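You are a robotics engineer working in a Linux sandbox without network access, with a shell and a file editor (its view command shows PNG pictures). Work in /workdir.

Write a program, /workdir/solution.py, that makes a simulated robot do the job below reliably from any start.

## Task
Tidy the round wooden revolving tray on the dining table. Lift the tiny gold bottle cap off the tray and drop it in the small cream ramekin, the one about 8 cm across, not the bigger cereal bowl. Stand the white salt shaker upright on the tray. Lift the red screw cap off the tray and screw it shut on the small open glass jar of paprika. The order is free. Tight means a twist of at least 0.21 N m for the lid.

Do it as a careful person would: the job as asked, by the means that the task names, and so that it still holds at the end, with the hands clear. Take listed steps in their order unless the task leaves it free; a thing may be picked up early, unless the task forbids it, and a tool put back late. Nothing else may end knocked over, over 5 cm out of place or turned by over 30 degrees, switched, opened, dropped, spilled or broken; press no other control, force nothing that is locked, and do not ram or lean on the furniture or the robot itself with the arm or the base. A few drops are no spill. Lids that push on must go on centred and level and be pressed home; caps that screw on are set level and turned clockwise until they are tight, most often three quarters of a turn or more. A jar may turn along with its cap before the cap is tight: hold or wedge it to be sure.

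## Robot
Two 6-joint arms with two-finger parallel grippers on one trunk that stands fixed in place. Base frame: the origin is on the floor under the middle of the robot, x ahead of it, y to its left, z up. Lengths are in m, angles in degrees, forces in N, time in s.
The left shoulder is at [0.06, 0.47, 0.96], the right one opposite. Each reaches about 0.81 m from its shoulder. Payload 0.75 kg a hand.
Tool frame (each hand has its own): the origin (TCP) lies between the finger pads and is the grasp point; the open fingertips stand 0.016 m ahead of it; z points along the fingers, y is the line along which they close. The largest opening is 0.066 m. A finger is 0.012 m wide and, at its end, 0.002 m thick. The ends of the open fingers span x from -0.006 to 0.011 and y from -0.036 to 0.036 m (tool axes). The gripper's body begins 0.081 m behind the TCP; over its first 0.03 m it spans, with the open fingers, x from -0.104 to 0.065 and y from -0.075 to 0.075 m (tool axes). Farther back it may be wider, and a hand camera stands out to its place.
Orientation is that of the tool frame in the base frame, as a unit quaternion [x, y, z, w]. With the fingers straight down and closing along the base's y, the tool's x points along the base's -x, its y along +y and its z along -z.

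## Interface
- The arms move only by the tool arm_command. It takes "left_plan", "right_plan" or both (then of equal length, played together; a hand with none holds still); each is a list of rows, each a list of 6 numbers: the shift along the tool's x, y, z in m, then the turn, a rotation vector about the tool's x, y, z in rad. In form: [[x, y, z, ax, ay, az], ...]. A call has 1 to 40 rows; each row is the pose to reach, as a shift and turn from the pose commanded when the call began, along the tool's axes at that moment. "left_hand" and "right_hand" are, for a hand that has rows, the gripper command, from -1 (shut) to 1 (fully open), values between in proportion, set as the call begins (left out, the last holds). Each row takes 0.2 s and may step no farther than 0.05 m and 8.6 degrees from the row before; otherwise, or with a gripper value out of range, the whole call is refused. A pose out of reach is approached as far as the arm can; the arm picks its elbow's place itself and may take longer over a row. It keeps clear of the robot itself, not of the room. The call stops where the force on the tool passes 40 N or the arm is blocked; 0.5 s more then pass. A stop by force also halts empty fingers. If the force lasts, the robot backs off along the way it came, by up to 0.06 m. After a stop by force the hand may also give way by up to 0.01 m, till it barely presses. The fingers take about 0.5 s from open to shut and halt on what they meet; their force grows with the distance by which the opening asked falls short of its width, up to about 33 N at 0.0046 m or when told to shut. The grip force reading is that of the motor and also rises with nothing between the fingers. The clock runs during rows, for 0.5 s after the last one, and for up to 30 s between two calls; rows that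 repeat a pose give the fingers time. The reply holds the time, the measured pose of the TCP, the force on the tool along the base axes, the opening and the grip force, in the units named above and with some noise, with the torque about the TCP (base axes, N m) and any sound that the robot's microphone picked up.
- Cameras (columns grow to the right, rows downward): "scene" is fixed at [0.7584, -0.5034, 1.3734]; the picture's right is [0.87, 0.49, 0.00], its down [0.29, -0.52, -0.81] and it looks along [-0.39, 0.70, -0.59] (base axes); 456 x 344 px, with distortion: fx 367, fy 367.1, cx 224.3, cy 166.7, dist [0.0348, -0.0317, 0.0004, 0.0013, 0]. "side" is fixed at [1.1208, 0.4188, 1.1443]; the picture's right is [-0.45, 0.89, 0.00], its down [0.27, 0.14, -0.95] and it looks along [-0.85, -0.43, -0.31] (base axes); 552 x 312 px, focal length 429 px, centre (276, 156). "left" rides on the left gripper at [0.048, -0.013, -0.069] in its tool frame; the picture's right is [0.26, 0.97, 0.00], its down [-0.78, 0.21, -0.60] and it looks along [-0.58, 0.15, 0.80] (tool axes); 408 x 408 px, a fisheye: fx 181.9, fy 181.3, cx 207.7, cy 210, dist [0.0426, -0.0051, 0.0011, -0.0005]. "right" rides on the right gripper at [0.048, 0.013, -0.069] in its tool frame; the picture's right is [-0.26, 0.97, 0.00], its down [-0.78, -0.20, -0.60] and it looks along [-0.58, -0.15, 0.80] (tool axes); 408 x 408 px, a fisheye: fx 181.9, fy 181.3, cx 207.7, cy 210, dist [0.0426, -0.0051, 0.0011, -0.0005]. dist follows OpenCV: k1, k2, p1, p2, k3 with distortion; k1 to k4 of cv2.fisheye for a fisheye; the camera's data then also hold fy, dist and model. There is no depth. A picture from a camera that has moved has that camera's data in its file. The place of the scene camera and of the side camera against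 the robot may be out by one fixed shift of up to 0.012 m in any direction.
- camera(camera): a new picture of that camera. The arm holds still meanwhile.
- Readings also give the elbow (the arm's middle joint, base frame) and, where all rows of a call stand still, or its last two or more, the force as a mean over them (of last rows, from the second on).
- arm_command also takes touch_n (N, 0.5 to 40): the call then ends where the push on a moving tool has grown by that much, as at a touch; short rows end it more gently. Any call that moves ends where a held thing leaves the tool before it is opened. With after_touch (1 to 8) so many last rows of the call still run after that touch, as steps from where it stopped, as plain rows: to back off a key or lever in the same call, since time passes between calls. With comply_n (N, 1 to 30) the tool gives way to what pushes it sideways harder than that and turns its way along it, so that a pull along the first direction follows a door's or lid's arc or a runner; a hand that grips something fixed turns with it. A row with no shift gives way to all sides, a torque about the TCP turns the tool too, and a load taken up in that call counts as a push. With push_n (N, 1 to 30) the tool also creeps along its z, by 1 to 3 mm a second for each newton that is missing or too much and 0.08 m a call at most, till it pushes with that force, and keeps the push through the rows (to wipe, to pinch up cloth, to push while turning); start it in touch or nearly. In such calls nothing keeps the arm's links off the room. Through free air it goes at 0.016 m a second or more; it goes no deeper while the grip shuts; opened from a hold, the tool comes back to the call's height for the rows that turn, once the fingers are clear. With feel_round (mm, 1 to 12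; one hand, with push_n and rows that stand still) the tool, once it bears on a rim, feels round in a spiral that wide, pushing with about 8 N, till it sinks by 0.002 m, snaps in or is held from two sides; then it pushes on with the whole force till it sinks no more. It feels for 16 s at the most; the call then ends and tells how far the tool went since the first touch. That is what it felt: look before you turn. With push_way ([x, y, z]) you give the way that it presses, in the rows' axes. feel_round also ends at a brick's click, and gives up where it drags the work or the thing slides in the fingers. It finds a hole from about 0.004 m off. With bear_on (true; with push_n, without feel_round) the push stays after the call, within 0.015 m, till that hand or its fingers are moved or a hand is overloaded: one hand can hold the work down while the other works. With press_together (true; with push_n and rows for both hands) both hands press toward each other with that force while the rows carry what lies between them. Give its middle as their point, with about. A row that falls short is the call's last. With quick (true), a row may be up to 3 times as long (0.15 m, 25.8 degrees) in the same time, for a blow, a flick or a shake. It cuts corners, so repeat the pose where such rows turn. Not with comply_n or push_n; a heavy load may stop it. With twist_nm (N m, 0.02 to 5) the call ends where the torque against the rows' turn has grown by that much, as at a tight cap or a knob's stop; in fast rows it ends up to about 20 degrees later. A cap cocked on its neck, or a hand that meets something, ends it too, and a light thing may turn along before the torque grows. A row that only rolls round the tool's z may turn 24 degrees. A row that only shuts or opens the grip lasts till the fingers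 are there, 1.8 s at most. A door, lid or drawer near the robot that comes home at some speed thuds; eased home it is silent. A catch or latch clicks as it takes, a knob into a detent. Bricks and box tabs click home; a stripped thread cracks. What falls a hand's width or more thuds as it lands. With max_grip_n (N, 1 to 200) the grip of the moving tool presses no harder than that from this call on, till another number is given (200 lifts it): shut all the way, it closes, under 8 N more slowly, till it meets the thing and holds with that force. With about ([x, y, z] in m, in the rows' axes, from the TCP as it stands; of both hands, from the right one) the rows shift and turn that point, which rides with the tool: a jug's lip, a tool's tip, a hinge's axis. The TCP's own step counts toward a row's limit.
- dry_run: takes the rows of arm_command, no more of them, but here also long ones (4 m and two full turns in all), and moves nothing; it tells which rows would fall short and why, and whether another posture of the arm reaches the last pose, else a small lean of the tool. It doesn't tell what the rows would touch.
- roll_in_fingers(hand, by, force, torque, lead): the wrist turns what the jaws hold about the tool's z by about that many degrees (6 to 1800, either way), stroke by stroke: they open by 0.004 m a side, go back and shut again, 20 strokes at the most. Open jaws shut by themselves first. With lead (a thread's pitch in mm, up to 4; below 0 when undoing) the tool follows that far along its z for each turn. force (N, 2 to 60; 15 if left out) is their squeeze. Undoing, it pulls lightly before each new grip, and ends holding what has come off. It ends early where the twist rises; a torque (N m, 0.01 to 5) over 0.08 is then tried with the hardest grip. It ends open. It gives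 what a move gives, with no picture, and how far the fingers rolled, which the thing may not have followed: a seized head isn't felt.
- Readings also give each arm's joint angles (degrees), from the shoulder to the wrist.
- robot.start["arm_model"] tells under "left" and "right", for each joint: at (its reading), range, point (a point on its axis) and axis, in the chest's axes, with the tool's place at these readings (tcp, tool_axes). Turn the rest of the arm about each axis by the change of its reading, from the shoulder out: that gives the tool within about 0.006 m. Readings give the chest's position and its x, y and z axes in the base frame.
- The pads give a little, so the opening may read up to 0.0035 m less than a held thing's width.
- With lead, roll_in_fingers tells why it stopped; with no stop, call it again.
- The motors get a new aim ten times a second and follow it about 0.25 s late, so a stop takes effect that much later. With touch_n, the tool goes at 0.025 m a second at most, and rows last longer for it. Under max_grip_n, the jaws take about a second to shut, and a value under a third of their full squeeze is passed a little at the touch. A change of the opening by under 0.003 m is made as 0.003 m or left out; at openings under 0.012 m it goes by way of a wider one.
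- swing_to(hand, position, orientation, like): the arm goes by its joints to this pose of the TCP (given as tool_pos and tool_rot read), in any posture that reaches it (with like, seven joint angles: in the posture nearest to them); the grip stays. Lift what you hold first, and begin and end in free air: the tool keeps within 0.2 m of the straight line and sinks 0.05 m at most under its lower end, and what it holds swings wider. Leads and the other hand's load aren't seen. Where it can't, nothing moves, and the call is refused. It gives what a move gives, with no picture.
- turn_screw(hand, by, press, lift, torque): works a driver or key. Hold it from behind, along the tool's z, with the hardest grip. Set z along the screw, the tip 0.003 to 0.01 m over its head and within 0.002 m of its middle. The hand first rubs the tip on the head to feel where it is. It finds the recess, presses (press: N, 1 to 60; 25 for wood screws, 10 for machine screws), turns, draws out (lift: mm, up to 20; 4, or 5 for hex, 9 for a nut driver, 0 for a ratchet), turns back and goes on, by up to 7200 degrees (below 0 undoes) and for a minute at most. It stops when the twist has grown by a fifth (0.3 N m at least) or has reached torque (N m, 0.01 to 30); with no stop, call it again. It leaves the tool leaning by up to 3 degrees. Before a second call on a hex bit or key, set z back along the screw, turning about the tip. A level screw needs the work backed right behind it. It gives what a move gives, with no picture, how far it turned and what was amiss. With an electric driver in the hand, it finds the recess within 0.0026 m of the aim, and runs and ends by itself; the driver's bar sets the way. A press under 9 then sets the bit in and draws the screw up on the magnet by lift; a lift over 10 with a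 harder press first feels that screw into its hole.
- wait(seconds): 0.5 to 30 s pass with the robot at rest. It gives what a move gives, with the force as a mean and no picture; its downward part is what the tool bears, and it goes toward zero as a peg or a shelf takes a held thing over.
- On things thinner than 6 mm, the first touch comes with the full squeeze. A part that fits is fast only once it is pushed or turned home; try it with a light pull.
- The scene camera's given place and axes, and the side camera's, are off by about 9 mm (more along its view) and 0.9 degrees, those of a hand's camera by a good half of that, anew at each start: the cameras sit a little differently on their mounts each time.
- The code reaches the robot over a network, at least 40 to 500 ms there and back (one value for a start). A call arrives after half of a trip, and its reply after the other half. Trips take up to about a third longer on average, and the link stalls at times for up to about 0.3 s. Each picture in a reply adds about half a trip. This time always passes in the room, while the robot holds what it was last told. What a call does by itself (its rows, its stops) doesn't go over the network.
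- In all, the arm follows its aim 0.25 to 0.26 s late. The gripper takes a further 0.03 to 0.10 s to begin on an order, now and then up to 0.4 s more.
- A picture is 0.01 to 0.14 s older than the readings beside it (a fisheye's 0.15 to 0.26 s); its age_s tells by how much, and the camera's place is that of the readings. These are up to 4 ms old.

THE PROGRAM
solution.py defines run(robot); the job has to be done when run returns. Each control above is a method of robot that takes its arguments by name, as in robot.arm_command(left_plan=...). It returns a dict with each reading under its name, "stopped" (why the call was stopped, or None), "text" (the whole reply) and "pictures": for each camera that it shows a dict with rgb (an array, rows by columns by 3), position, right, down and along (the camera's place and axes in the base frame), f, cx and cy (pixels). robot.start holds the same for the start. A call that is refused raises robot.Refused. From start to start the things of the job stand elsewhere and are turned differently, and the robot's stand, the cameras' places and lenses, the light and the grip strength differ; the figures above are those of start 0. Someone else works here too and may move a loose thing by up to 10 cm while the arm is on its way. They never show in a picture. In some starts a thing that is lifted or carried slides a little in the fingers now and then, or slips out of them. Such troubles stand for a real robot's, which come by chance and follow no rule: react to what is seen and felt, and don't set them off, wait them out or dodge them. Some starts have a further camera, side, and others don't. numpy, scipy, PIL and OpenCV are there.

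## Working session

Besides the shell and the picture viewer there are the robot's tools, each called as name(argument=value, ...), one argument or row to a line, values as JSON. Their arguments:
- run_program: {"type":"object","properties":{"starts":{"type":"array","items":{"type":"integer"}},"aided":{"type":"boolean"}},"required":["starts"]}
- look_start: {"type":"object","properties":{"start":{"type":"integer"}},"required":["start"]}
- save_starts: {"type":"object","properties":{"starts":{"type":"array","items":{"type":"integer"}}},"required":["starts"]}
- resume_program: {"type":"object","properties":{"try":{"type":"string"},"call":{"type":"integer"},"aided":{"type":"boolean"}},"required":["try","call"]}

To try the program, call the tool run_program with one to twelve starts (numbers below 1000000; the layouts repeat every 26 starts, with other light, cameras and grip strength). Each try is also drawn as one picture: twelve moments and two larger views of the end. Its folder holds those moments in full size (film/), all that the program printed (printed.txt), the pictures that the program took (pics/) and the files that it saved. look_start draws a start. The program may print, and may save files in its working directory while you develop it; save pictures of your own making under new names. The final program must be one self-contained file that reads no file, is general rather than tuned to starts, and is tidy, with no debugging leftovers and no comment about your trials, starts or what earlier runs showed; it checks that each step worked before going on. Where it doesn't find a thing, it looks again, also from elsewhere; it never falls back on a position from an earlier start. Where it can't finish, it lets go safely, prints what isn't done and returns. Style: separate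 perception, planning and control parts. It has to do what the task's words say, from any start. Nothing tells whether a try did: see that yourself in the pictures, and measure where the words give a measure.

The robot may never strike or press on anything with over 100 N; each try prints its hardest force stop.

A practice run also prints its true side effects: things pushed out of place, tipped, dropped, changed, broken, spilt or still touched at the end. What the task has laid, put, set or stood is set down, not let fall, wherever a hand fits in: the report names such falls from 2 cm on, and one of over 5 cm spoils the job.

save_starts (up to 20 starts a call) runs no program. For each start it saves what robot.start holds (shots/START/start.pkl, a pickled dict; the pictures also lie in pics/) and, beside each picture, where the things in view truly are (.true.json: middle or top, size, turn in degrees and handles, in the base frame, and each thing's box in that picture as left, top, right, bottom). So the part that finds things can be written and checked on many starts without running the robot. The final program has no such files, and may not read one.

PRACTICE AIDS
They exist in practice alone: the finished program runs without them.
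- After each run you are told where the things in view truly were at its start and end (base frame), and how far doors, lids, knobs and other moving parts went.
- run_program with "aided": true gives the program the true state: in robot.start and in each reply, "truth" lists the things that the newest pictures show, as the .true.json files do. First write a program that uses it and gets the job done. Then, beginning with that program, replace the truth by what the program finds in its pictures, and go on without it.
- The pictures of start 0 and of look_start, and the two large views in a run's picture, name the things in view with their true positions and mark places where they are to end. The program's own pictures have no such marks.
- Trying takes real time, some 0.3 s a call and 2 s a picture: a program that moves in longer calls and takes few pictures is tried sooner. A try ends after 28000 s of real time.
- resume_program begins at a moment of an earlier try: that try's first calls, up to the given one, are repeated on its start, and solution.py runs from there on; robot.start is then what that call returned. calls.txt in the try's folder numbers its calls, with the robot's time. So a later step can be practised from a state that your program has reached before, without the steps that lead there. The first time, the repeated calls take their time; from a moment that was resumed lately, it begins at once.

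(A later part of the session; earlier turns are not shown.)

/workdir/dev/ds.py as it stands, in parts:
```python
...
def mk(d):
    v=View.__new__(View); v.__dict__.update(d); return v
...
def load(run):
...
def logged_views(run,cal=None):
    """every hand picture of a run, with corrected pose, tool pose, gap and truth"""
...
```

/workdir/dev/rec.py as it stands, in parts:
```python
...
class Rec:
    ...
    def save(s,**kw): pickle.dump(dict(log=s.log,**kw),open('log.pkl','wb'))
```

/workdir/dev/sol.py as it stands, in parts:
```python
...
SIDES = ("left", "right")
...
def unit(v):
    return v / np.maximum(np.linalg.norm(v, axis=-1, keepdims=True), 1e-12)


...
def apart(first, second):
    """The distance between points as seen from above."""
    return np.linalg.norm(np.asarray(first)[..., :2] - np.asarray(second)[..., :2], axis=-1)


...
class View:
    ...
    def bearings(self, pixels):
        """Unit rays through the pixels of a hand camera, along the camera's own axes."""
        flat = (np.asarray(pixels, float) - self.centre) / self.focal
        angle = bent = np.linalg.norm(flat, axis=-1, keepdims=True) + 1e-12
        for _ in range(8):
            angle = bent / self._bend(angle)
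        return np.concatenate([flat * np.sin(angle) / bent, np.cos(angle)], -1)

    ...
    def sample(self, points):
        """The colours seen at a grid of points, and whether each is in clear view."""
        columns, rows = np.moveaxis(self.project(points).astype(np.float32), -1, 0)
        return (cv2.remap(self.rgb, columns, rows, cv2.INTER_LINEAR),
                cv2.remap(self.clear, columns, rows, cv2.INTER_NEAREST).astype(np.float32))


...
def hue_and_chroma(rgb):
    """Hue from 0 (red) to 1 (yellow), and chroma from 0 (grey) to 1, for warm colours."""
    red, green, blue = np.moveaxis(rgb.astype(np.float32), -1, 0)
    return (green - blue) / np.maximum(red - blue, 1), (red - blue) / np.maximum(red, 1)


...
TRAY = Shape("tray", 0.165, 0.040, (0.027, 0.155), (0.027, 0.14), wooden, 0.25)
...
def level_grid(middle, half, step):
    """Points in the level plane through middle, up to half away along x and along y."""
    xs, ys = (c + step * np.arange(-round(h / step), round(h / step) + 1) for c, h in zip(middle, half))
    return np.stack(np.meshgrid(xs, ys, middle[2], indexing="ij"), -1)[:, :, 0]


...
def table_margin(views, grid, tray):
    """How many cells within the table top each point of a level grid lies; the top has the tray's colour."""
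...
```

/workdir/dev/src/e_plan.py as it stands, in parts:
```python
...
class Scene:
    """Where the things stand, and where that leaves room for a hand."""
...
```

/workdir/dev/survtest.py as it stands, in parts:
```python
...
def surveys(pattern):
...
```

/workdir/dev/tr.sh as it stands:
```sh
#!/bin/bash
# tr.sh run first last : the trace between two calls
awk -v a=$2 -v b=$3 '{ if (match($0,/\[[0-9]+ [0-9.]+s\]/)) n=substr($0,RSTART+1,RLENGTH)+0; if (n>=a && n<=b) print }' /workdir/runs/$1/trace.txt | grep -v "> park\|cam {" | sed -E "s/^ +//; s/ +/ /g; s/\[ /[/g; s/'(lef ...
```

run_program(
  starts=[211,215,175,176,180,192,166,226,227,228,229,230],
  aided=true,
)

```text
start 211: the program ran to its end; ended at 432 s after 241 calls; force stops 0; side effects: none; picture: runs/045_start211/film.png
truly, at the start (base frame, m): bottle cap middle [0.362, -0.273, 0.78], turned -41.0 degrees; ramekin middle [0.542, 0.026, 0.77], turned -174.0 degrees; salt shaker middle [0.39, -0.441, 0.791], turned -32.0 degrees; middle of the revolving tray top [0.45, -0.227, 0.777], turned 0.0 degrees; spice jar middle [0.341, -0.053, 0.8], turned 166.0 degrees; lid middle [0.4, -0.157, 0.786], turned 0.0 degrees; revolving tray top middle [0.45, -0.227, 0.772], turned to -0.0 degrees (shut 0.0, open 360.0)
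truly, at the end (base frame, m): bottle cap middle [0.542, 0.026, 0.759], turned 39.0 degrees; ramekin middle [0.542, 0.026, 0.77], turned -174.0 degrees; salt shaker middle [0.457, -0.229, 0.818], turned -5.0 degrees; middle of the revolving tray top [0.45, -0.227, 0.777], turned 0.0 degrees; spice jar middle [0.342, -0.053, 0.8], turned 165.0 degrees; mug middle [0.413, -0.696, 0.796], turned -160.0 degrees; revolving tray top middle [0.45, -0.227, 0.772], turned to -0.2 degrees (shut 0.0, open 360.0)
truly, parts that move: revolving tray top turns from 0 (shut) to 360 (open) degrees: -0 at the start, -0.3 to 0.2 on the way, -0.2 at the end
calls 242 pics 45 time 432

start 215: the program ran to its end; ended at 494 s after 273 calls; force stops 0; side effects: salt shaker tipped; salt shaker was dropped, not set down; salt shaker was let fall 8 cm into its place; picture: runs/045_start215/film.png
truly, at the start (base frame, m): bottle cap middle [0.573, 0.155, 0.78], turned 22.0 degrees; ramekin middle [0.292, 0.398, 0.77], turned -7.0 degrees; salt shaker middle [0.643, -0.113, 0.791], turned 141.0 degrees; middle of the revolving tray top [0.501, 0.135, 0.777], turned 45.0 degrees; spice jar middle [0.266, 0.197, 0.8], turned -97.0 degrees; lid middle [0.417, 0.149, 0.786], turned 45.0 degrees; revolving tray top middle [0.501, 0.135, 0.772], turned to -0.0 degrees (shut 0.0, open 360.0); blue dish cloth middle [0.621, 0.438, 0.751], its own corners [[0.843, 0.448, 0.751], [0.62, 0.652, 0.752], [0.41, 0.432, 0.751], [0.633, 0.227, 0.751]], 100% lying open
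truly, at the end (base frame, m): bottle cap middle [0.289, 0.402, 0.759], turned 11.0 degrees; ramekin middle [0.292, 0.398, 0.77], turned -7.0 degrees; salt shaker middle [0.687, -0.057, 0.768], turned 73.0 degrees; middle of the revolving tray top [0.501, 0.135, 0.777], turned 46.0 degrees; spice jar middle [0.266, 0.194, 0.8], turned -97.0 degrees; lid middle [0.266, 0.194, 0.845], turned 123.0 degrees
truly, parts that move: revolving tray top turns from 0 (shut) to 360 (open) degrees: -0 at the start, -0 to 0.8 on the way, 0.7 at the end
[212] T: a move was stopped (stopped in row 6 (right hand): the held thing left the tool; the commanded pose 
[223] T: the salt shaker has fallen over
[231] T: no hand gets at the salt shaker
[239] T: the salt shaker has fallen over
[247] T: no hand gets at the salt shaker
[255] T: the salt shaker has fallen over
Not done: the salt shaker does not stand on the tray, because the salt shaker has fallen over.
calls 274 pics 58 time 493

start 175: the program ran to its end; ended at 561 s after 354 calls; force stops 0; side effects: none; picture: runs/045_start175/film.png
truly, at the start (base frame, m): bottle cap middle [0.534, -0.175, 0.78], turned -52.0 degrees; ramekin middle [0.572, 0.074, 0.77], turned 168.0 degrees; salt shaker middle [0.432, -0.359, 0.791], turned -30.0 degrees; middle of the revolving tray top [0.45, -0.16, 0.777], turned 0.0 degrees; spice jar middle [0.426, 0.036, 0.8], turned -63.0 degrees; lid middle [0.4, -0.09, 0.786], turned 0.0 degrees; revolving tray top middle [0.45, -0.16, 0.772], turned to -0.0 degrees (shut 0.0, open 360.0); sugar tin lid middle [0.7, -0.45, 0.831], turned 0.0 degrees; sugar tin middle [0.7, -0.45, 0.787], turned 0.0 degrees; mug middle [0.413, -0.696, 0.796], turned -160.0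 degrees
truly, at the end (base frame, m): bottle cap middle [0.572, 0.074, 0.759], turned -6.0 degrees; ramekin middle [0.572, 0.074, 0.77], turned 168.0 degrees; salt shaker middle [0.502, -0.152, 0.818], turned 68.0 degrees; middle of the revolving tray top [0.45, -0.16, 0.777], turned 2.0 degrees; spice jar middle [0.432, 0.034, 0.8], turned -62.0 degrees; mug middle [0.413, -0.696, 0.796], turned -160.0 degrees
truly, parts that move: revolving tray top turns from 0 (shut) to 360 (open) degrees: -0 at the start, -0.8 to 2 on the way, 1.8 at the end
[267] T: a move was stopped (stopped in row 6 (right hand): the held thing left the tool; the commanded pose 
[278] T: the salt shaker has fallen over
calls 355 pics 68 time 560

start 176: the program ran to its end; ended at 410 s after 286 calls; force stops 0; side effects: none; picture: runs/045_start176/film.png
truly, at the start (base frame, m): bottle cap middle [0.563, 0.156, 0.78], turned 89.0 degrees; ramekin middle [0.334, 0.419, 0.77], turned -90.0 degrees; salt shaker middle [0.548, -0.122, 0.791], turned 38.0 degrees; middle of the revolving tray top [0.488, 0.148, 0.777], turned 45.0 degrees; spice jar middle [0.226, 0.32, 0.8], turned -18.0 degrees; lid middle [0.403, 0.163, 0.786], turned 45.0 degrees; revolving tray top middle [0.488, 0.148, 0.772], turned to -0.0 degrees (shut 0.0, open 360.0); blue dish cloth middle [0.621, 0.438, 0.751], its own corners [[0.843, 0.448, 0.751], [0.619, 0.652, 0.752], [0.41, 0.432, 0.751], [0.633, 0.228, 0.751]], 100% lying open
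truly, at the end (base frame, m): bottle cap middle [0.335, 0.418, 0.759], turned 103.0 degrees; ramekin middle [0.334, 0.419, 0.77], turned -90.0 degrees; salt shaker middle [0.465, 0.121, 0.818], turned 69.0 degrees; middle of the revolving tray top [0.488, 0.148, 0.777], turned 41.0 degrees; spice jar middle [0.229, 0.32, 0.8], turned -17.0 degrees; lid middle [0.229, 0.32, 0.845], turned 141.0 degrees
truly, parts that move: revolving tray top turns from 0 (shut) to 360 (open) degrees: -0 at the start, -3.6 to 0.4 on the way, -3.5 at the end
[245] T: the salt shaker is no longer before the fingers
calls 287 pics 54 time 410

start 180: the program ran to its end; ended at 388 s after 254 calls; force stops 0; side effects: none; picture: runs/045_start180/film.png
truly, at the start (base frame, m): bottle cap middle [0.518, 0.068, 0.78], turned 57.0 degrees; ramekin middle [0.343, 0.428, 0.77], turned -136.0 degrees; salt shaker middle [0.588, -0.079, 0.791], turned -83.0 degrees; middle of the revolving tray top [0.47, 0.167, 0.777], turned 45.0 degrees; spice jar middle [0.268, 0.18, 0.8], turned 154.0 degrees; lid middle [0.385, 0.181, 0.786], turned 45.0 degrees; revolving tray top middle [0.47, 0.167, 0.772], turned to -0.0 degrees (shut 0.0, open 360.0)
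truly, at the end (base frame, m): bottle cap middle [0.343, 0.428, 0.759], turned 110.0 degrees; ramekin middle [0.343, 0.428, 0.77], turned -136.0 degrees; salt shaker middle [0.459, 0.148, 0.818], turned -85.0 degrees; middle of the revolving tray top [0.47, 0.167, 0.777], turned 55.0 degrees; spice jar middle [0.268, 0.18, 0.8], turned 153.0 degrees; lid middle [0.268, 0.18, 0.845], turned 132.0 degrees
truly, parts that move: revolving tray top turns from 0 (shut) to 360 (open) degrees: -0 at the start, -0 to 10 on the way, 10 at the end
[200] T: the salt shaker is no longer before the fingers
[210] T: no hand gets at the salt shaker
[214] T: no hand gets at the salt shaker
calls 255 pics 49 time 388

start 192: the program ran to its end; ended at 401 s after 262 calls; force stops 0; side effects: none; picture: runs/045_start192/film.png
truly, at the start (base frame, m): bottle cap middle [0.414, 0.113, 0.78], turned -63.0 degrees; ramekin middle [0.337, 0.393, 0.77], turned 47.0 degrees; salt shaker middle [0.542, -0.068, 0.791], turned -60.0 degrees; middle of the revolving tray top [0.436, 0.201, 0.777], turned 45.0 degrees; spice jar middle [0.285, 0.315, 0.8], turned -52.0 degrees; lid middle [0.351, 0.215, 0.786], turned 45.0 degrees; revolving tray top middle [0.436, 0.201, 0.772], turned to -0.0 degrees (shut 0.0, open 360.0); blue dish cloth middle [0.621, 0.438, 0.751], its own corners [[0.843, 0.448, 0.751], [0.619, 0.652, 0.752], [0.41, 0.432, 0.751], [0.633, 0.228, 0.751]], 100% lying open
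truly, at the end (base frame, m): bottle cap middle [0.334, 0.396, 0.759], turned -36.0 degrees; ramekin middle [0.337, 0.393, 0.77], turned 47.0 degrees; salt shaker middle [0.411, 0.16, 0.818], turned -4.0 degrees; middle of the revolving tray top [0.436, 0.201, 0.777], turned 47.0 degrees; spice jar middle [0.285, 0.316, 0.8], turned -49.0 degrees; lid middle [0.285, 0.316, 0.845], turned 159.0 degrees; revolving tray top middle [0.436, 0.201, 0.772], turned to 2.3 degrees (shut 0.0, open 360.0)
truly, parts that move: revolving tray top turns from 0 (shut) to 360 (open) degrees: -0 at the start, -0 to 7.3 on the way, 2.3 at the end
calls 263 pics 50 time 401

start 166: the program ran to its end; ended at 415 s after 262 calls; force stops 0; side effects: none; picture: runs/045_start166/film.png
truly, at the start (base frame, m): bottle cap middle [0.414, 0.113, 0.78], turned -63.0 degrees; ramekin middle [0.337, 0.393, 0.77], turned 47.0 degrees; salt shaker middle [0.542, -0.068, 0.791], turned -60.0 degrees; middle of the revolving tray top [0.436, 0.201, 0.777], turned 45.0 degrees; spice jar middle [0.285, 0.315, 0.8], turned -52.0 degrees; lid middle [0.351, 0.215, 0.786], turned 45.0 degrees; revolving tray top middle [0.436, 0.201, 0.772], turned to -0.0 degrees (shut 0.0, open 360.0); blue dish cloth middle [0.621, 0.438, 0.751], its own corners [[0.843, 0.448, 0.751], [0.62, 0.652, 0.752], [0.41, 0.432, 0.751], [0.633, 0.227, 0.751]], 100% lying open
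truly, at the end (base frame, m): bottle cap middle [0.336, 0.393, 0.759], turned -23.0 degrees; ramekin middle [0.337, 0.393, 0.77], turned 47.0 degrees; salt shaker middle [0.409, 0.161, 0.818], turned -5.0 degrees; middle of the revolving tray top [0.435, 0.2, 0.777], turned 58.0 degrees; spice jar middle [0.283, 0.315, 0.8], turned -46.0 degrees; lid middle [0.283, 0.315, 0.845], turned 152.0 degrees; revolving tray top middle [0.435, 0.2, 0.772], turned to 12.5 degrees (shut 0.0, open 360.0)
truly, parts that move: revolving tray top turns from 0 (shut) to 360 (open) degrees: -0 at the start, -0 to 13.8 on the way, 12.5 at the end
calls 263 pics 50 time 415

start 226: the program ran to its end; ended at 398 s after 263 calls; force stops 0; side effects: none; picture: runs/045_start226/film.png
truly, at the start (base frame, m): bottle cap middle [0.585, 0.079, 0.78], turned 90.0 degrees; ramekin middle [0.436, 0.296, 0.77], turned -105.0 degrees; salt shaker middle [0.583, -0.158, 0.791], turned 47.0 degrees; middle of the revolving tray top [0.578, 0.058, 0.777], turned 45.0 degrees; spice jar middle [0.33, 0.221, 0.8], turned -42.0 degrees; lid middle [0.494, 0.072, 0.786], turned 45.0 degrees; revolving tray top middle [0.578, 0.058, 0.772], turned to -0.0 degrees (shut 0.0, open 360.0); blue dish cloth middle [0.621, 0.438, 0.751], its own corners [[0.843, 0.448, 0.751], [0.619, 0.652, 0.752], [0.41, 0.432, 0.751], [0.633, 0.228, 0.751]], 100% lying open
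truly, at the end (base frame, m): bottle cap middle [0.439, 0.295, 0.759], turned 93.0 degrees; ramekin middle [0.436, 0.296, 0.77], turned -105.0 degrees; salt shaker middle [0.556, 0.021, 0.818], turned 35.0 degrees; middle of the revolving tray top [0.578, 0.058, 0.777], turned 44.0 degrees; spice jar middle [0.327, 0.222, 0.8], turned -42.0 degrees; lid middle [0.327, 0.222, 0.845], turned 146.0 degrees
truly, parts that move: revolving tray top turns from 0 (shut) to 360 (open) degrees: -0 at the start, -1.7 to 0.4 on the way, -0.8 at the end
[221] T: a move was stopped (stopped in row 6 (right hand): the held thing left the tool; the commanded pose 
calls 264 pics 50 time 398

start 227: the program ran to its end; ended at 399 s after 243 calls; force stops 0; side effects: none; picture: runs/045_start227/film.png
truly, at the start (base frame, m): bottle cap middle [0.534, -0.175, 0.78], turned -52.0 degrees; ramekin middle [0.572, 0.074, 0.77], turned 168.0 degrees; salt shaker middle [0.432, -0.359, 0.791], turned -30.0 degrees; middle of the revolving tray top [0.45, -0.16, 0.777], turned 0.0 degrees; spice jar middle [0.426, 0.036, 0.8], turned -63.0 degrees; lid middle [0.4, -0.09, 0.786], turned 0.0 degrees; revolving tray top middle [0.45, -0.16, 0.772], turned to -0.0 degrees (shut 0.0, open 360.0)
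truly, at the end (base frame, m): bottle cap middle [0.569, 0.089, 0.765], turned 29.0 degrees; ramekin middle [0.572, 0.074, 0.77], turned 168.0 degrees; salt shaker middle [0.453, -0.161, 0.818], turned -48.0 degrees; middle of the revolving tray top [0.45, -0.16, 0.777], turned 1.0 degrees; spice jar middle [0.428, 0.038, 0.8], turned -61.0 degrees; mug middle [0.413, -0.696, 0.796], turned -160.0 degrees
truly, parts that move: revolving tray top turns from 0 (shut) to 360 (open) degrees: -0 at the start, -1.2 to 0.8 on the way, 0.8 at the end
calls 244 pics 46 time 399

start 228: the program ran to its end; ended at 459 s after 322 calls; force stops 0; side effects: none; picture: runs/045_start228/film.png
truly, at the start (base frame, m): bottle cap middle [0.563, 0.155, 0.78], turned 89.0 degrees; ramekin middle [0.334, 0.419, 0.77], turned -90.0 degrees; salt shaker middle [0.548, -0.122, 0.791], turned 38.0 degrees; middle of the revolving tray top [0.488, 0.148, 0.777], turned 45.0 degrees; spice jar middle [0.226, 0.32, 0.8], turned -18.0 degrees; lid middle [0.403, 0.163, 0.786], turned 45.0 degrees; revolving tray top middle [0.488, 0.148, 0.772], turned to -0.0 degrees (shut 0.0, open 360.0); blue dish cloth middle [0.621, 0.438, 0.751], its own corners [[0.843, 0.448, 0.751], [0.62, 0.652, 0.752], [0.41, 0.432, 0.751], [0.633, 0.227, 0.751]], 100% lying open
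truly, at the end (base frame, m): bottle cap middle [0.34, 0.418, 0.759], turned 106.0 degrees; ramekin middle [0.334, 0.419, 0.77], turned -90.0 degrees; salt shaker middle [0.469, 0.122, 0.818], turned 93.0 degrees; middle of the revolving tray top [0.488, 0.148, 0.777], turned 44.0 degrees; spice jar middle [0.229, 0.32, 0.8], turned -13.0 degrees; lid middle [0.229, 0.32, 0.845], turned 146.0 degrees
truly, parts that move: revolving tray top turns from 0 (shut) to 360 (open) degrees: -0 at the start, -0.7 to 1.1 on the way, -0.6 at the end
[257] T: the salt shaker is no longer before the fingers
[280] T: a move was stopped (stopped in row 6 (right hand): the held thing left the tool; the commanded pose 
calls 323 pics 62 time 459

start 229: the program ran to its end; ended at 826 s after 508 calls; force stops 0; side effects: spice jar/cap on the floor; spice jar broken; spilled 37 ml or g; something was spilt; picture: runs/045_start229/film.png
truly, at the start (base frame, m): bottle cap middle [0.503, 0.219, 0.78], turned -23.0 degrees; ramekin middle [0.348, 0.447, 0.77], turned 45.0 degrees; salt shaker middle [0.528, -0.03, 0.791], turned -116.0 degrees; middle of the revolving tray top [0.467, 0.24, 0.777], turned 45.0 degrees; spice jar middle [0.257, 0.298, 0.8], turned -88.0 degrees; lid middle [0.382, 0.255, 0.786], turned 45.0 degrees; revolving tray top middle [0.467, 0.24, 0.772], turned to -0.0 degrees (shut 0.0, open 360.0); blue dish cloth middle [0.656, 0.474, 0.751], its own corners [[0.878, 0.483, 0.751], [0.655, 0.687, 0.752], [0.445, 0.467, 0.751], [0.669, 0.263, 0.751]], 100% lying open
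truly, at the end (base frame, m): bottle cap middle [0.352, 0.447, 0.759], turned 3.0 degrees; ramekin middle [0.348, 0.447, 0.77], turned 45.0 degrees; salt shaker middle [0.47, 0.248, 0.818], turned -133.0 degrees; middle of the revolving tray top [0.467, 0.24, 0.777], turned 45.0 degrees; spice jar middle [31.784, 42.814, -59.95], turned -88.0 degrees; revolving tray top middle [0.467, 0.24, 0.772], turned to -0.2 degrees (shut 0.0, open 360.0)
truly, parts that move: revolving tray top turns from 0 (shut) to 360 (open) degrees: -0 at the start, -0.2 to 1.1 on the way, -0.2 at the end
[112] T: the jar slid in the fingers as it was set down
[159] T: the jar is not to be seen
[204] T: the jar is not to be seen
[250] T: the jar is not to be seen
[296] T: the jar is not to be seen
[342] T: the jar is not to be seen
Not done: the red cap is not screwed shut on the jar, because the jar is not to be seen.
calls 509 pics 217 time 826

start 230: the program ran to its end; ended at 430 s after 285 calls; force stops 0; side effects: none; picture: runs/045_start230/film.png
truly, at the start (base frame, m): bottle cap middle [0.541, 0.077, 0.78], turned 121.0 degrees; ramekin middle [0.228, 0.326, 0.77], turned 147.0 degrees; salt shaker middle [0.573, -0.142, 0.791], turned 13.0 degrees; middle of the revolving tray top [0.484, 0.153, 0.777], turned 45.0 degrees; spice jar middle [0.341, 0.353, 0.8], turned 4.0 degrees; lid middle [0.399, 0.167, 0.786], turned 45.0 degrees; revolving tray top middle [0.484, 0.153, 0.772], turned to -0.0 degrees (shut 0.0, open 360.0)
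truly, at the end (base frame, m): bottle cap middle [0.229, 0.329, 0.759], turned 132.0 degrees; ramekin middle [0.228, 0.326, 0.77], turned 147.0 degrees; salt shaker middle [0.452, 0.114, 0.818], turned 63.0 degrees; middle of the revolving tray top [0.484, 0.153, 0.777], turned 46.0 degrees; spice jar middle [0.339, 0.353, 0.8], turned 4.0 degrees; lid middle [0.339, 0.353, 0.845], turned 162.0 degrees
truly, parts that move: revolving tray top turns from 0 (shut) to 360 (open) degrees: -0 at the start, -0 to 1.3 on the way, 1.2 at the end
calls 286 pics 52 time 430
```

```bash
cd /workdir; ls runs | tail -12 | tr '\n' ' '; dev/tr.sh 045_start229 36 116 140 | grep -v "^\[[4-6][0-9] "
```

```text
045_start166 045_start175 045_start176 045_start180 045_start192 045_start211 045_start215 045_start226 045_start227 045_start228 045_start229 045_start230 [37 54.7s] arm17 r p[309.9 -471.6 329.3] t-0 y1 l1 F[13 1 5] T0.00 g66.0 
= survey_shots -> .
= fit() -> 5487
= best_place(tray) -> ([470. 242. 0.] 0.528) err [3. 2.]
= best_place(red cap) -> ([382. 256. 27.] 0.828) err [0. 1.]
= best_place(bottle cap) -> ([504. 222. 27.] 0.631) err [1. 3.]
= best_place(ramekin) -> ([348. 448. 0.] 0.833) err [0. 1.]
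= best_place(salt shaker) -> ([534. -28. 0.] 0.447) err [6. 2.]
= best_place(jar) -> ([254. 298. 0.] 0.496) err [-3. 0.]
> close_jar()
> seat_lid()
> fetch(red cap 33)
> choose([382. 256. 27.])
= choose -> Choice(19 left t0 y-0)
> pick(red cap)
> approach(red cap)
> choose([382. 256. 27.])
= choose -> Choice(19 left t0 y-0)
[38 80.3s] arm10 l p[383.8 255.6 145.2] t0 y0 l0 F[-8 6 2] T-0.01 g66.0 
[39 81.6s] arm3 l p[382.9 255.9 134. ] t0 y0 l0 F[2 -1 6] T0.03 g66.0 
= best_place(red cap) -> ([382. 257. 27.] 0.814) err [0. 2.]
= best_place(red cap) -> ([382. 257. 27.] 0.694) err [0. 2.]
= approach -> Choice(19 left t0 y-0)
> straddle_flat(left red cap P[382. 257. 43.])
= best_place(red cap) -> ([382. 257. 27.] 0.488) err [0. 3.]
= pinpoint(red cap [382. 257. 27.]) -> [381.6 256.2 27. ]
= pick -> Choice(19 left t0 y-0)
= fetch -> Choice(19 left t0 y-0)
> aim_at_mouth(left)
= best_place(jar) -> ([255. 299. 0.] 0.704) err [-2. 1.]
= jar_axis([255. 299. 0.]) -> [256.8 300. 0. ]
= lid_from_above(P[294.4 278.1 125.3]) -> P[294.6 278.8 125.8]
= aim_at_mouth -> ([256.8 300. 0. ] P[257. 299.1 117.6])
[70 121.2s] arm3 l p[264.7 292.1 127.9] t-20 y-0 l-0 F[1 -1 6] T0.04 g37.4 
[71 122.6s] arm3 l p[264.8 292.4 122.8] t-20 y-1 l-0 F[1 -2 7] T0.02 g37.4 
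[72 123.7s] arm2 l p[264.9 293.1 121.3] t-20 y-1 l0 F[3 -1 6] T-0.05 g37.4 
[73 124.8s] arm2 l p[264.6 293.2 120.8] t-20 y-1 l0 F[2 0 6] T-0.01 g37.4 
[74 126.0s] arm2 l p[264.4 293.3 119.9] t-20 y-1 l0 F[1 -1 6] T0.01 g37.4 
[75 127.1s] arm2 l p[264.3 293.2 118.8] t-20 y-1 l0 F[1 1 5] T-0.01 g37.4 
[76 128.4s] arm3 l p[262.6 294.6 118.4] t-20 y-1 l0 F[11 -8 -4] T0.03 g37.4 
[77 129.8s] arm3 l p[259.7 296.8 118.7] t-20 y-0 l0 F[10 -9 -2] T-0.06 g37.4 
[78 131.1s] arm3 l p[258.5 298.3 117. ] t-13 y-1 l0 F[10 -10 -2] T-0.02 g37.4 
[79 132.4s] arm3 l p[256.8 300.2 114.2] t-6 y-1 l0 F[9 -9 -3] T0.00 g37.4 
[80 133.7s] arm3 l p[254.4 301.6 111.5] t0 y-1 l-0 F[9 -9 -3] T-0.05 g37.4 
[81 135.1s] arm3 l p[256.3 300.4 108.7] t0 y-1 l0 F[-7 7 2] T0.03 g37.4 
[82 136.4s] arm2 l p[256.9 299.7 105.9] t0 y-1 l0 F[-4 4 3] T0.04 g37.4 
[83 137.5s] arm2 l p[257.4 299.2 105.9] t0 y-1 l0 F[4 -4 19] T0.01 g37.4 
[84 138.4s] arm1 l p[257.5 299.2 106. ] t0 y-1 l0 F[2 -1 -1] T0.00 g37.1 
[85 139.8s] arm2 {h: 1.0} l p[257.7 299.5 106. ] t0 y-1 l0 F[3 -4 -3] T0.03 g66.0 
[86 141.5s] arm5 l p[256.8 300.3 166.6] t1 y-1 l1 F[2 0 -10] T0.01 g66.0 
> hold_jar()
= station(12) -> Choice(59 left t85 y-0)
> shift_jar([330. -110. 0.])
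> pick(jar)
> approach(jar)
> choose([256.8 300. 0. ])
= choose -> Choice(47 left t21 y-45)
[87 152.8s] arm9 l p[256.9 299.7 165.8] t21 y-45 l0 F[0 -2 4] T-0.06 g66.0 
[88 154.2s] arm3 l p[257.9 300.1 155.8] t21 y-45 l0 F[2 0 7] T-0.05 g66.0 
= best_place(jar) -> ([257.8 299. 0. ] 0.794) err [-0.2 1. ]
= approach -> Choice(47 left t21 y-45)
> straddle_tall(left jar P[257.8 299. 66. ])
[90 156.2s] arm4 l p[256.5 312.8 124.7] t21 y-47 l0 F[1 0 8] T-0.06 g66.0 
> stays(jar)
= stays -> True
[92 158.1s] arm4 l p[257.4 308.2 105. ] t21 y-47 l0 F[1 3 7] T-0.04 g66.0 
> stays(jar)
= stays -> True
[94 160.1s] arm4 l p[258. 303.3 84.6] t21 y-46 l0 F[3 1 6] T-0.01 g66.0 
> stays(jar)
= stays -> True
[96 161.8s] arm3 l p[258.2 301. 73.8] t21 y-45 l-0 F[1 2 7] T-0.06 g66.0 
[97 163.2s] arm3 l p[258.1 299.5 65.9] t21 y-45 l-0 F[3 1 6] T-0.04 g66.0 
[98 164.6s] arm2 {h: -1.0} l p[257.9 299.1 65.8] t21 y-45 l0 F[0 1 6] T-0.02 g42.2 
= pick -> Choice(47 left t21 y-45)
[99 165.9s] arm3 l p[257.7 299.2 72.8] t21 y-45 l-0 F[0 -2 -13] T0.04 g42.2 
[100 174.7s] arm40 l p[254.8 11.8 66.7] t20 y-19 l0 F[-6 13 2] T-0.05 g42.2 
[101 178.2s] arm14 l p[331.5 -106.5 63.2] t19 y-21 l-0 F[-14 26 -1] T0.02 g42.2 
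> land(left P[330.1 -109.9 65.8])
[102 179.7s] arm2 l p[331.3 -107.3 57. ] t20 y-21 l-0 F[7 -12 -2] T0.01 g42.2 
[103 180.8s] arm2 l p[331.1 -107.1 55.7] t20 y-21 l0 F[-2 6 3] T0.04 g42.2 
[104 181.9s] arm2 l p[330.4 -106.5 50.4] t20 y-21 l-0 F[-3 8 3] T0.01 g42.2 
[105 183.1s] arm2 l p[330.4 -106.5 48. ] t20 y-21 l-0 F[-6 14 3] T-0.04 g42.2 
[106 184.2s] arm2 l p[330.7 -107.3 46.8] t20 y-21 l0 F[2 -3 3] T-0.02 g42.2 
[107 185.3s] arm2 l p[330.7 -107.2 43.5] t20 y-21 l-0 F[-2 4 3] T-0.02 g42.2 
[108 186.4s] arm2 l p[330.5 -107. 41. ] t20 y-21 l-0 F[-4 7 3] T-0.05 g42.2 
[109 187.6s] arm2 l p[330.7 -107.4 38.4] t20 y-21 l0 F[-3 4 4] T-0.02 g42.2 
[110 188.6s] arm1 l p[331.5 -106.1 38.4] t19 y-22 l0 F[-12 21 0] T0.04 g42.2 
[111 189.9s] arm2 {h: 1.0} l p[331.8 -106. 38.7] t19 y-22 l0 F[-11 19 2] T0.03 g66.0 [('heard', 'crash, thud, thud')]
[112 191.7s] arm5 l p[331.4 -90.4 85. ] t18 y-22 l0 F[12 -24 -5] T0.04 g66.0 
TROUBLE in land(left P[330.1 -109.9 65.8]): the jar slid in the fingers as it was set down
> let_go()
[113 196.5s] arm20 l p[312.6 461.4 334.4] t2 y-0 l-1 F[9 -2 2] T-0.01 g66.0 
[114 197.8s] arm3 l p[308.2 467.7 329.5] t0 y-0 l-1 F[1 -1 4] T-0.03 g66.0 
> close_jar()
> search(jar)
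> look_round(jar)
[115 201.0s] arm12 r p[329.2 -105. 202.4] t0 y0 l-0 F[-10 -13 -2] T-0.02 g66.0 
= best_place(jar) -> ([367.6 -23.4 0. ] 0.120) err [-31416.4 -42837.4]
```

View /workdir/runs/045_start229/film.png

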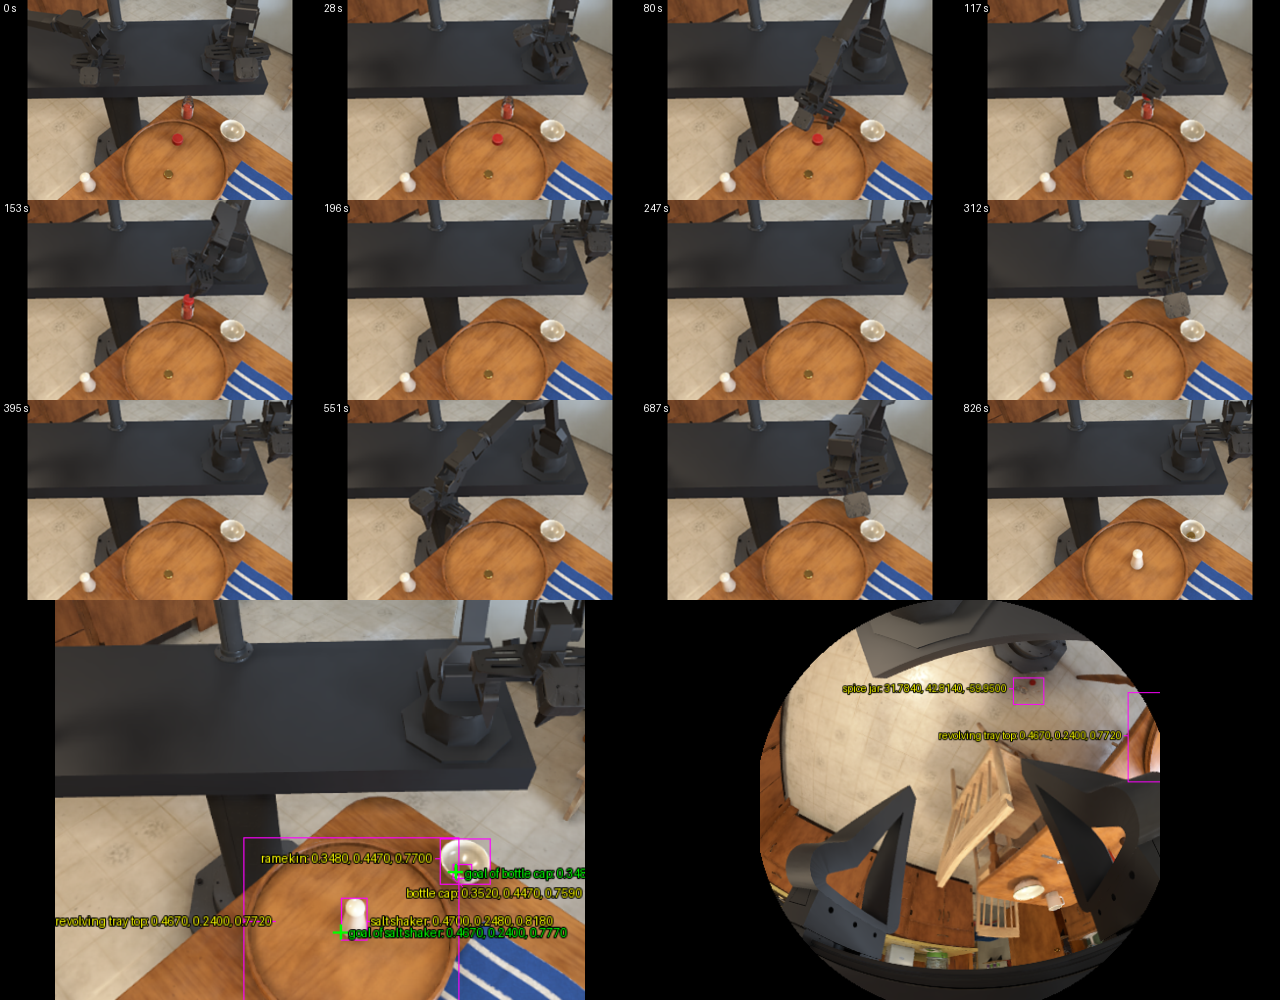

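```bash
cd /workdir; grep -l "slid in the fingers as" runs/*/trace.txt | xargs grep -h "slid in the fingers as" | sed 's/.*: //' | sort | uniq -c; grep -l "slid in the fingers as" runs/*/trace.txt | tr '\n' ' '
cat > /tmp/map.py <<'E'
import sys; sys.path.insert(0,'/workdir/dev')
from ds import *
from PIL import Image
def parts(run):
    V=[v for v in logged_views(run) if v.call<37]; T=np.r_[V[-1].truth['middle of the revolving tray']['top'][:2],0]
    grid=level_grid(Scene.MIDDLE,Scene.HALF,0.005); ch=[]; rg=[]
    for view in V:
        rgb,clear=view.sample(grid); c=(clear>0)&(unit(view.eye-grid)[...,2]>0.6)&(rgb.max(-1)>70)
        ch.append(np.ma.masked_array(hue_and_chroma(rgb)[1],~c)); rg.append(np.ma.masked_array(rgb,~np.dstack([c]*3)))
    chroma=np.ma.median(np.ma.array(ch),axis=0).filled(0); rgb=np.ma.median(np.ma.array(rg),axis=0).filled(0).astype(np.uint8)
    ref=np.median(chroma[apart(grid,T)<TRAY.radius]); m=table_margin(V,grid,T)*0.005
    return rgb,chroma/ref,m,ref
if __name__=='__main__':
    rows=[]
    for run in sys.argv[1:]:
        rgb,c,m,ref=parts(run); print(run,ref)
        g=np.dstack([np.clip(c*200,0,255)]*3).astype(np.uint8); g[c>0.8,2]=0
        o=rgb.copy(); o[m>0.0345]=(o[m>0.0345]*0.5+(0,120,0)); o[(m>0)&(m<=0.0345)]=(o[(m>0)&(m<=0.0345)]*0.5+(0,0,120))
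        rows.append(np.hstack([rgb,g,o]))
    Image.fromarray(cv2.resize(np.vstack(rows),None,fx=2.4,fy=2.4,interpolation=cv2.INTER_NEAREST)).save('/tmp/map.png')
E
rm -f /tmp/map.png; python3 /tmp/map.py 045_start229 045_start228
```

```text
      1 the bottle cap slid in the fingers as it was set down
      1 the jar slid in the fingers as it was set down
runs/042_start225/trace.txt runs/045_start229/trace.txt 045_start229 0.625
045_start228 0.6064234
```

View /tmp/map.png

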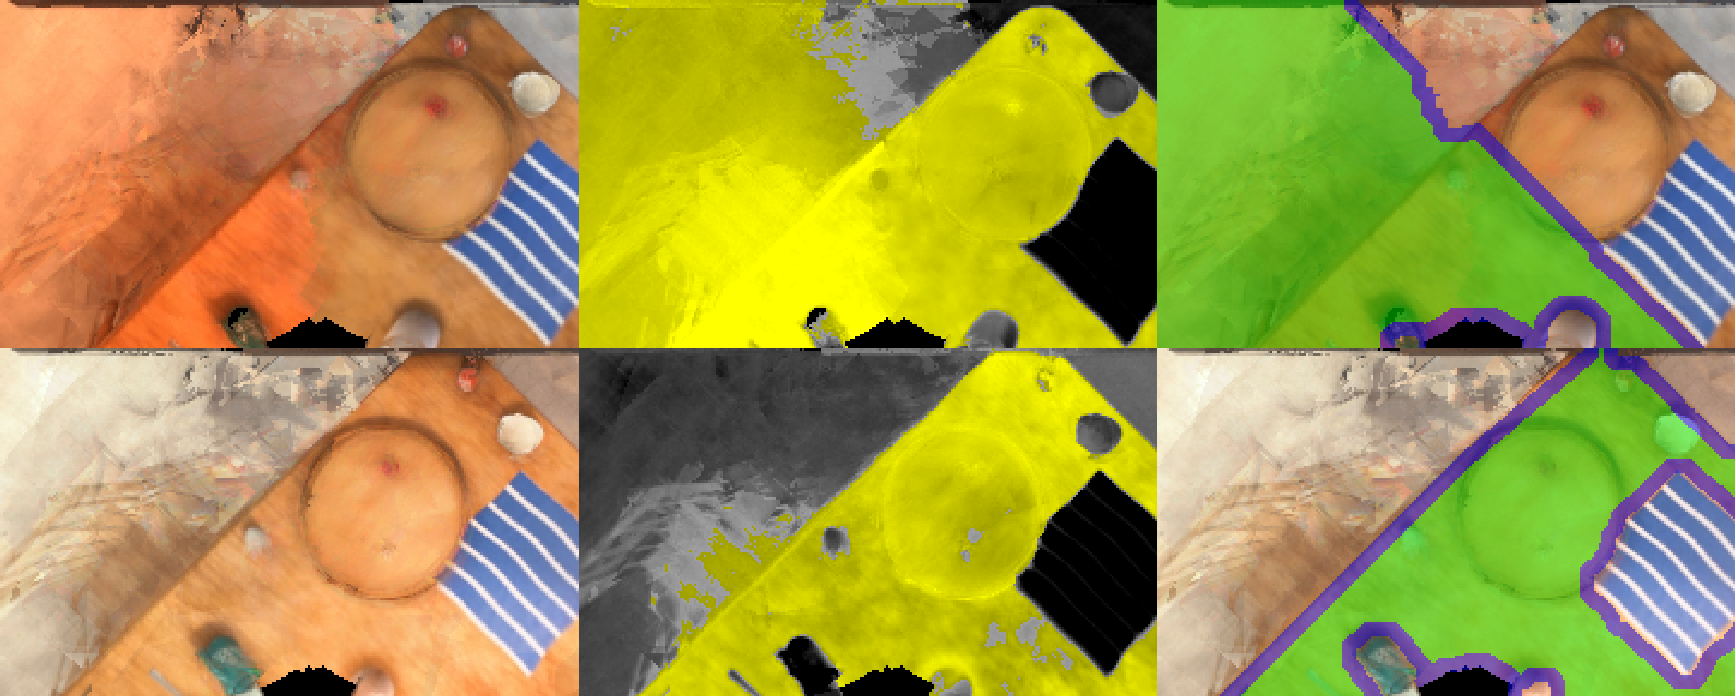

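```bash
cd /workdir; cat > /tmp/cast0.py <<'E'
import sys,glob,os; sys.path.insert(0,'/workdir/dev')
from ds import *
rows=[]
for d in sorted(glob.glob('/workdir/runs/0[2-4]*/log.pkl')):
    run=d.split('/')[-2]
    try: V=[v for v in logged_views(run) if v.call<37]
    except Exception as e: continue
    if len(V)<22 or 'middle of the revolving tray' not in V[-1].truth: continue
    D=pickle.load(open(d,'rb'))
    if not np.any(D['values']): continue
    rows.append(dict(run=run,views=[dict(v.__dict__) for v in V]))
seen={}
for r in rows: seen[r['run'].split('_')[1]]=r
pickle.dump(list(seen.values()),open('/tmp/surveys.pkl','wb')); print(len(rows),len(seen))
E
time python3 /tmp/cast0.py; ls -la /tmp/surveys.pkl; rm -f /tmp/v.png; python3 -c "
from PIL import Image
ims=[Image.open('runs/045_start229/pics/%s.png'%n).convert('RGB') for n in ('002_left','003_right','010_right','014_right','021_right','041_left','000_scene')if __import__('os').path.exists('runs/045_start229/pics/%s.png'%n)]
o=Image.new('RGB',(408*4,816))
for i,m in enumerate(ims): o.paste(m,(408*(i%4),408*(i//4)))
o.save('/tmp/v.png')"
```

```text
108 76
-rw-r--r-- 1 agent agent 1116844310 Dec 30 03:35 /tmp/surveys.pkl
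real	3m1.588s
user	2m31.291s
sys	0m28.361s
```

View /tmp/v.png

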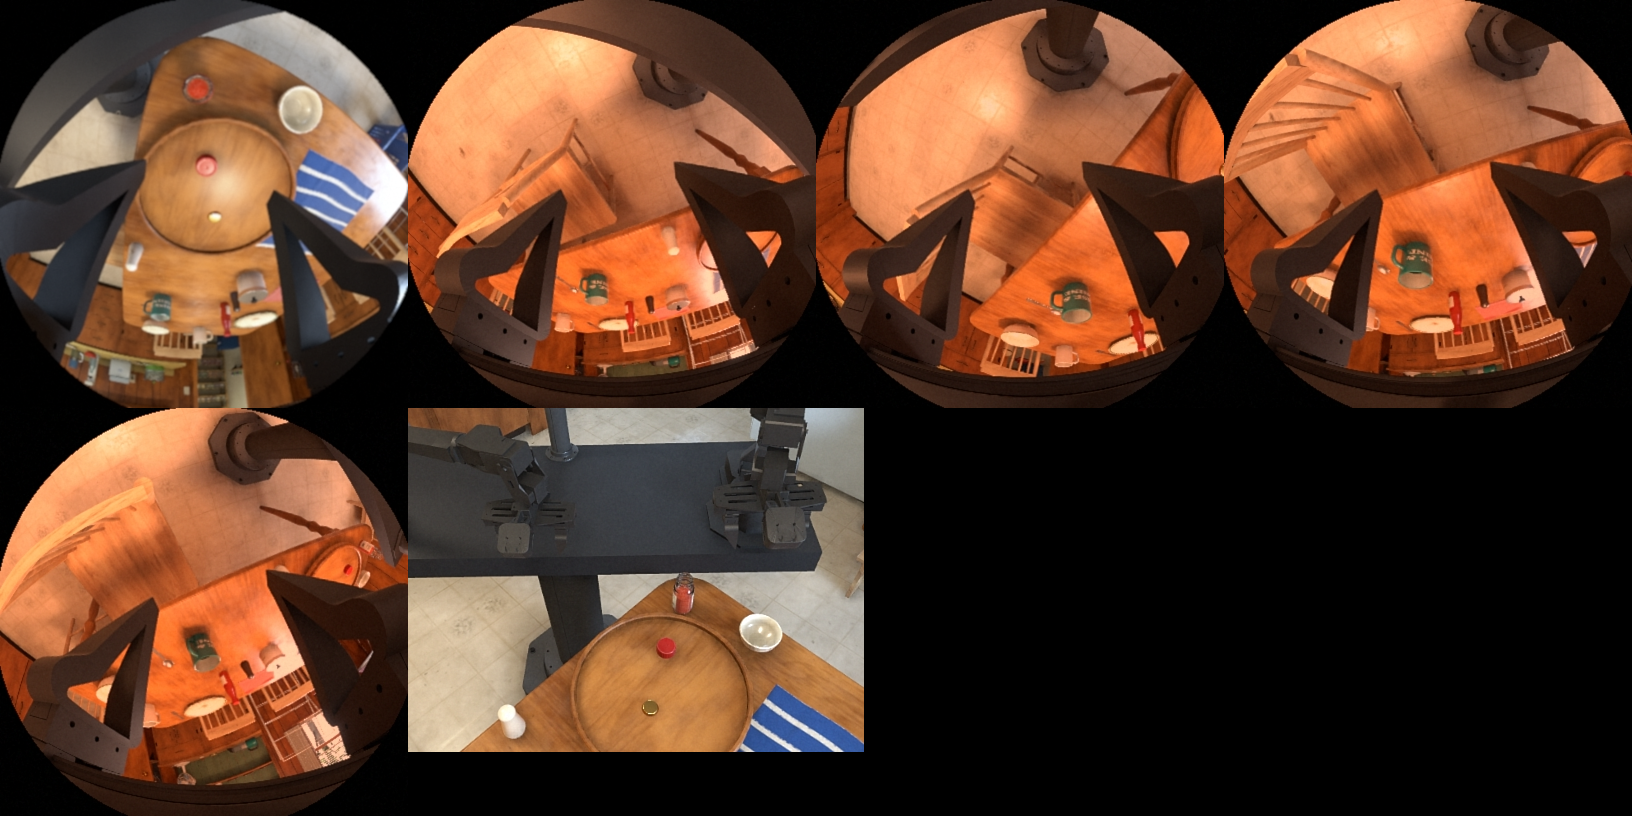

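```bash
cd /workdir; cat > /tmp/cast1.py <<'E'
import sys; sys.path.insert(0,'/workdir/dev')
from ds import *
S=pickle.load(open('/tmp/surveys.pkl','rb'))
small=[]
for r in S:
    small.append(dict(run=r['run'],views=[dict(v,clear=np.packbits(v['clear'])) for v in r['views']]))
out=[]
for r in S:
    V=[mk(v) for v in r['views']]; T=np.r_[V[-1].truth['middle of the revolving tray']['top'][:2],0.027]
    for s in SIDES:
        vs=[v for v in V if v.side==s]; st=np.array([v.rgb for v in vs]).astype(float)
        rays=vs[0].bearings(np.moveaxis(np.indices((408,408))[::-1],0,-1))
        m=(rays[...,2]>0.55)&(vs[0].clear==0)&(st.max(-1).max(0)<130)&(np.arange(408)[:,None]<330)
        f=st[:,m].mean(1)
        g=level_grid(T,(0.1,0.1),0.005); tr=[]
        for v in vs:
            rgb,c=v.sample(g); c=(c>0)&(unit(v.eye-g)[...,2]>0.4)
            if c.sum()>300: tr.append(np.median(rgb[c],0))
        tr=np.median(tr,0) if tr else np.full(3,np.nan)
        allm=st[:,rays[...,2]>0.5].mean((0,1))
        out.append((r['run'],s,m.sum(),f.mean(0),np.log(f[:,[0,2]]/f[:,1:2]),tr,allm))
pickle.dump(out,open('/tmp/cast1.pkl','wb'))
F=np.array([o[4].mean(0) for o in out]); TR=np.log(np.array([o[5][[0,2]]/o[5][1] for o in out])); A=np.log(np.array([o[6][[0,2]]/o[6][1] for o in out]))
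print('finger logratio mean',F.mean(0),'sd',F.std(0),'within-run sd',np.mean([o[4].std(0) for o in out],0))
print('tray',np.nanmean(TR,0),np.nanstd(TR,0),'tray-finger sd',np.nanstd(TR-F,0),'all',A.mean(0),A.std(0),'tray-all',np.nanstd(TR-A,0))
for k in np.argsort(F[:,0]-F[:,1])[[0,1,2,3,4,5,40,76,110,-8,-7,-6,-5,-4,-3,-2,-1]]:
    o=out[k]; print(o[0],o[1],o[2],'finger',o[3],F[k],'tray',o[5],TR[k],TR[k]-F[k],'all',A[k])
E
time python3 /tmp/cast1.py
```

```text
finger logratio mean [ 0.17 -0.09] sd [0.06 0.05] within-run sd [0.03 0.03]
tray [ 0.39 -0.54] [0.07 0.08] tray-finger sd [0.06 0.07] all [ 0.27 -0.26] [0.05 0.05] tray-all [0.05 0.06]
040_start198 left 22446 finger [38.95 35.94 37.24] [0.08 0.03] tray [210.5 148.5  95.5] [ 0.35 -0.44] [ 0.27 -0.48] all [ 0.17 -0.12]
033_start149 left 19442 finger [40.87 38.68 38.45] [ 0.06 -0.01] tray [215.5 161.  108. ] [ 0.29 -0.4 ] [ 0.24 -0.39] all [ 0.15 -0.16]
030_start19 left 17114 finger [52.32 48.43 48.95] [0.08 0.01] tray [217.5  156.    99.75] [ 0.33 -0.45] [ 0.25 -0.46] all [ 0.16 -0.12]
045_start229 left 17792 finger [44.57 41.21 41.61] [0.08 0.01] tray [209. 141.  78.] [ 0.39 -0.59] [ 0.31 -0.6 ] all [ 0.27 -0.26]
045_start176 right 19806 finger [54.52 51.05 50.59] [ 0.07 -0.01] tray [228.5 167.  111.5] [ 0.31 -0.4 ] [ 0.25 -0.39] all [ 0.16 -0.19]
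032_start120 left 17700 finger [41.33 39.91 38.07] [ 0.04 -0.05] tray [212. 160. 101.] [ 0.28 -0.46] [ 0.25 -0.41] all [ 0.12 -0.17]
032_start116 right 15325 finger [44.34 38.16 36.3 ] [ 0.15 -0.05] tray [216.  142.5  84. ] [ 0.42 -0.53] [ 0.26 -0.48] all [ 0.28 -0.26]
032_start116 left 17061 finger [51.56 42.77 40.32] [ 0.19 -0.06] tray [245. 167.  97.] [ 0.38 -0.54] [ 0.19 -0.48] all [ 0.28 -0.25]
033_start118 left 19215 finger [47.8  38.84 35.77] [ 0.21 -0.09] tray [249. 162.  90.] [ 0.43 -0.59] [ 0.22 -0.5 ] all [ 0.32 -0.29]
034_start171 right 20425 finger [46.57 36.82 31.27] [ 0.24 -0.17] tray [222. 136.  71.] [ 0.49 -0.65] [ 0.25 -0.48] all [ 0.34 -0.33]
045_start228 left 18888 finger [59.31 44.46 39.15] [ 0.29 -0.13] tray [250. 172.  98.] [ 0.37 -0.56] [ 0.08 -0.43] all [ 0.32 -0.3 ]
033_start139 left 19640 finger [38.23 28.77 24.99] [ 0.29 -0.14] tray [229. 150.  87.] [ 0.42 -0.54] [ 0.14 -0.4 ] all [ 0.33 -0.3 ]
034_start162 right 23222 finger [49.77 38.45 32.29] [ 0.26 -0.18] tray [254.  174.5  96. ] [ 0.38 -0.6 ] [ 0.12 -0.42] all [ 0.31 -0.33]
040_start197 right 21886 finger [44.59 33.33 28.83] [ 0.29 -0.15] tray [237.  146.   76.5] [ 0.48 -0.65] [ 0.19 -0.5 ] all [ 0.33 -0.3 ]
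045_start175 right 20523 finger [42.49 32.85 26.9 ] [ 0.26 -0.2 ] tray [211. 132.  70.] [ 0.47 -0.63] [ 0.21 -0.43] all [ 0.35 -0.36]
032_start117 right 20445 finger [38.21 28.44 23.44] [ 0.3 -0.2] tray [212. 130.  65.] [ 0.49 -0.69] [ 0.19 -0.5 ] all [ 0.36 -0.36]
045_start229 right 19975 finger [55.5  31.57 21.19] [ 0.57 -0.4 ] tray [251. 121.  59.] [ 0.73 -0.72] [ 0.16 -0.31] all [ 0.58 -0.52]
real	0m22.265s
user	0m20.833s
sys	0m1.375s
```

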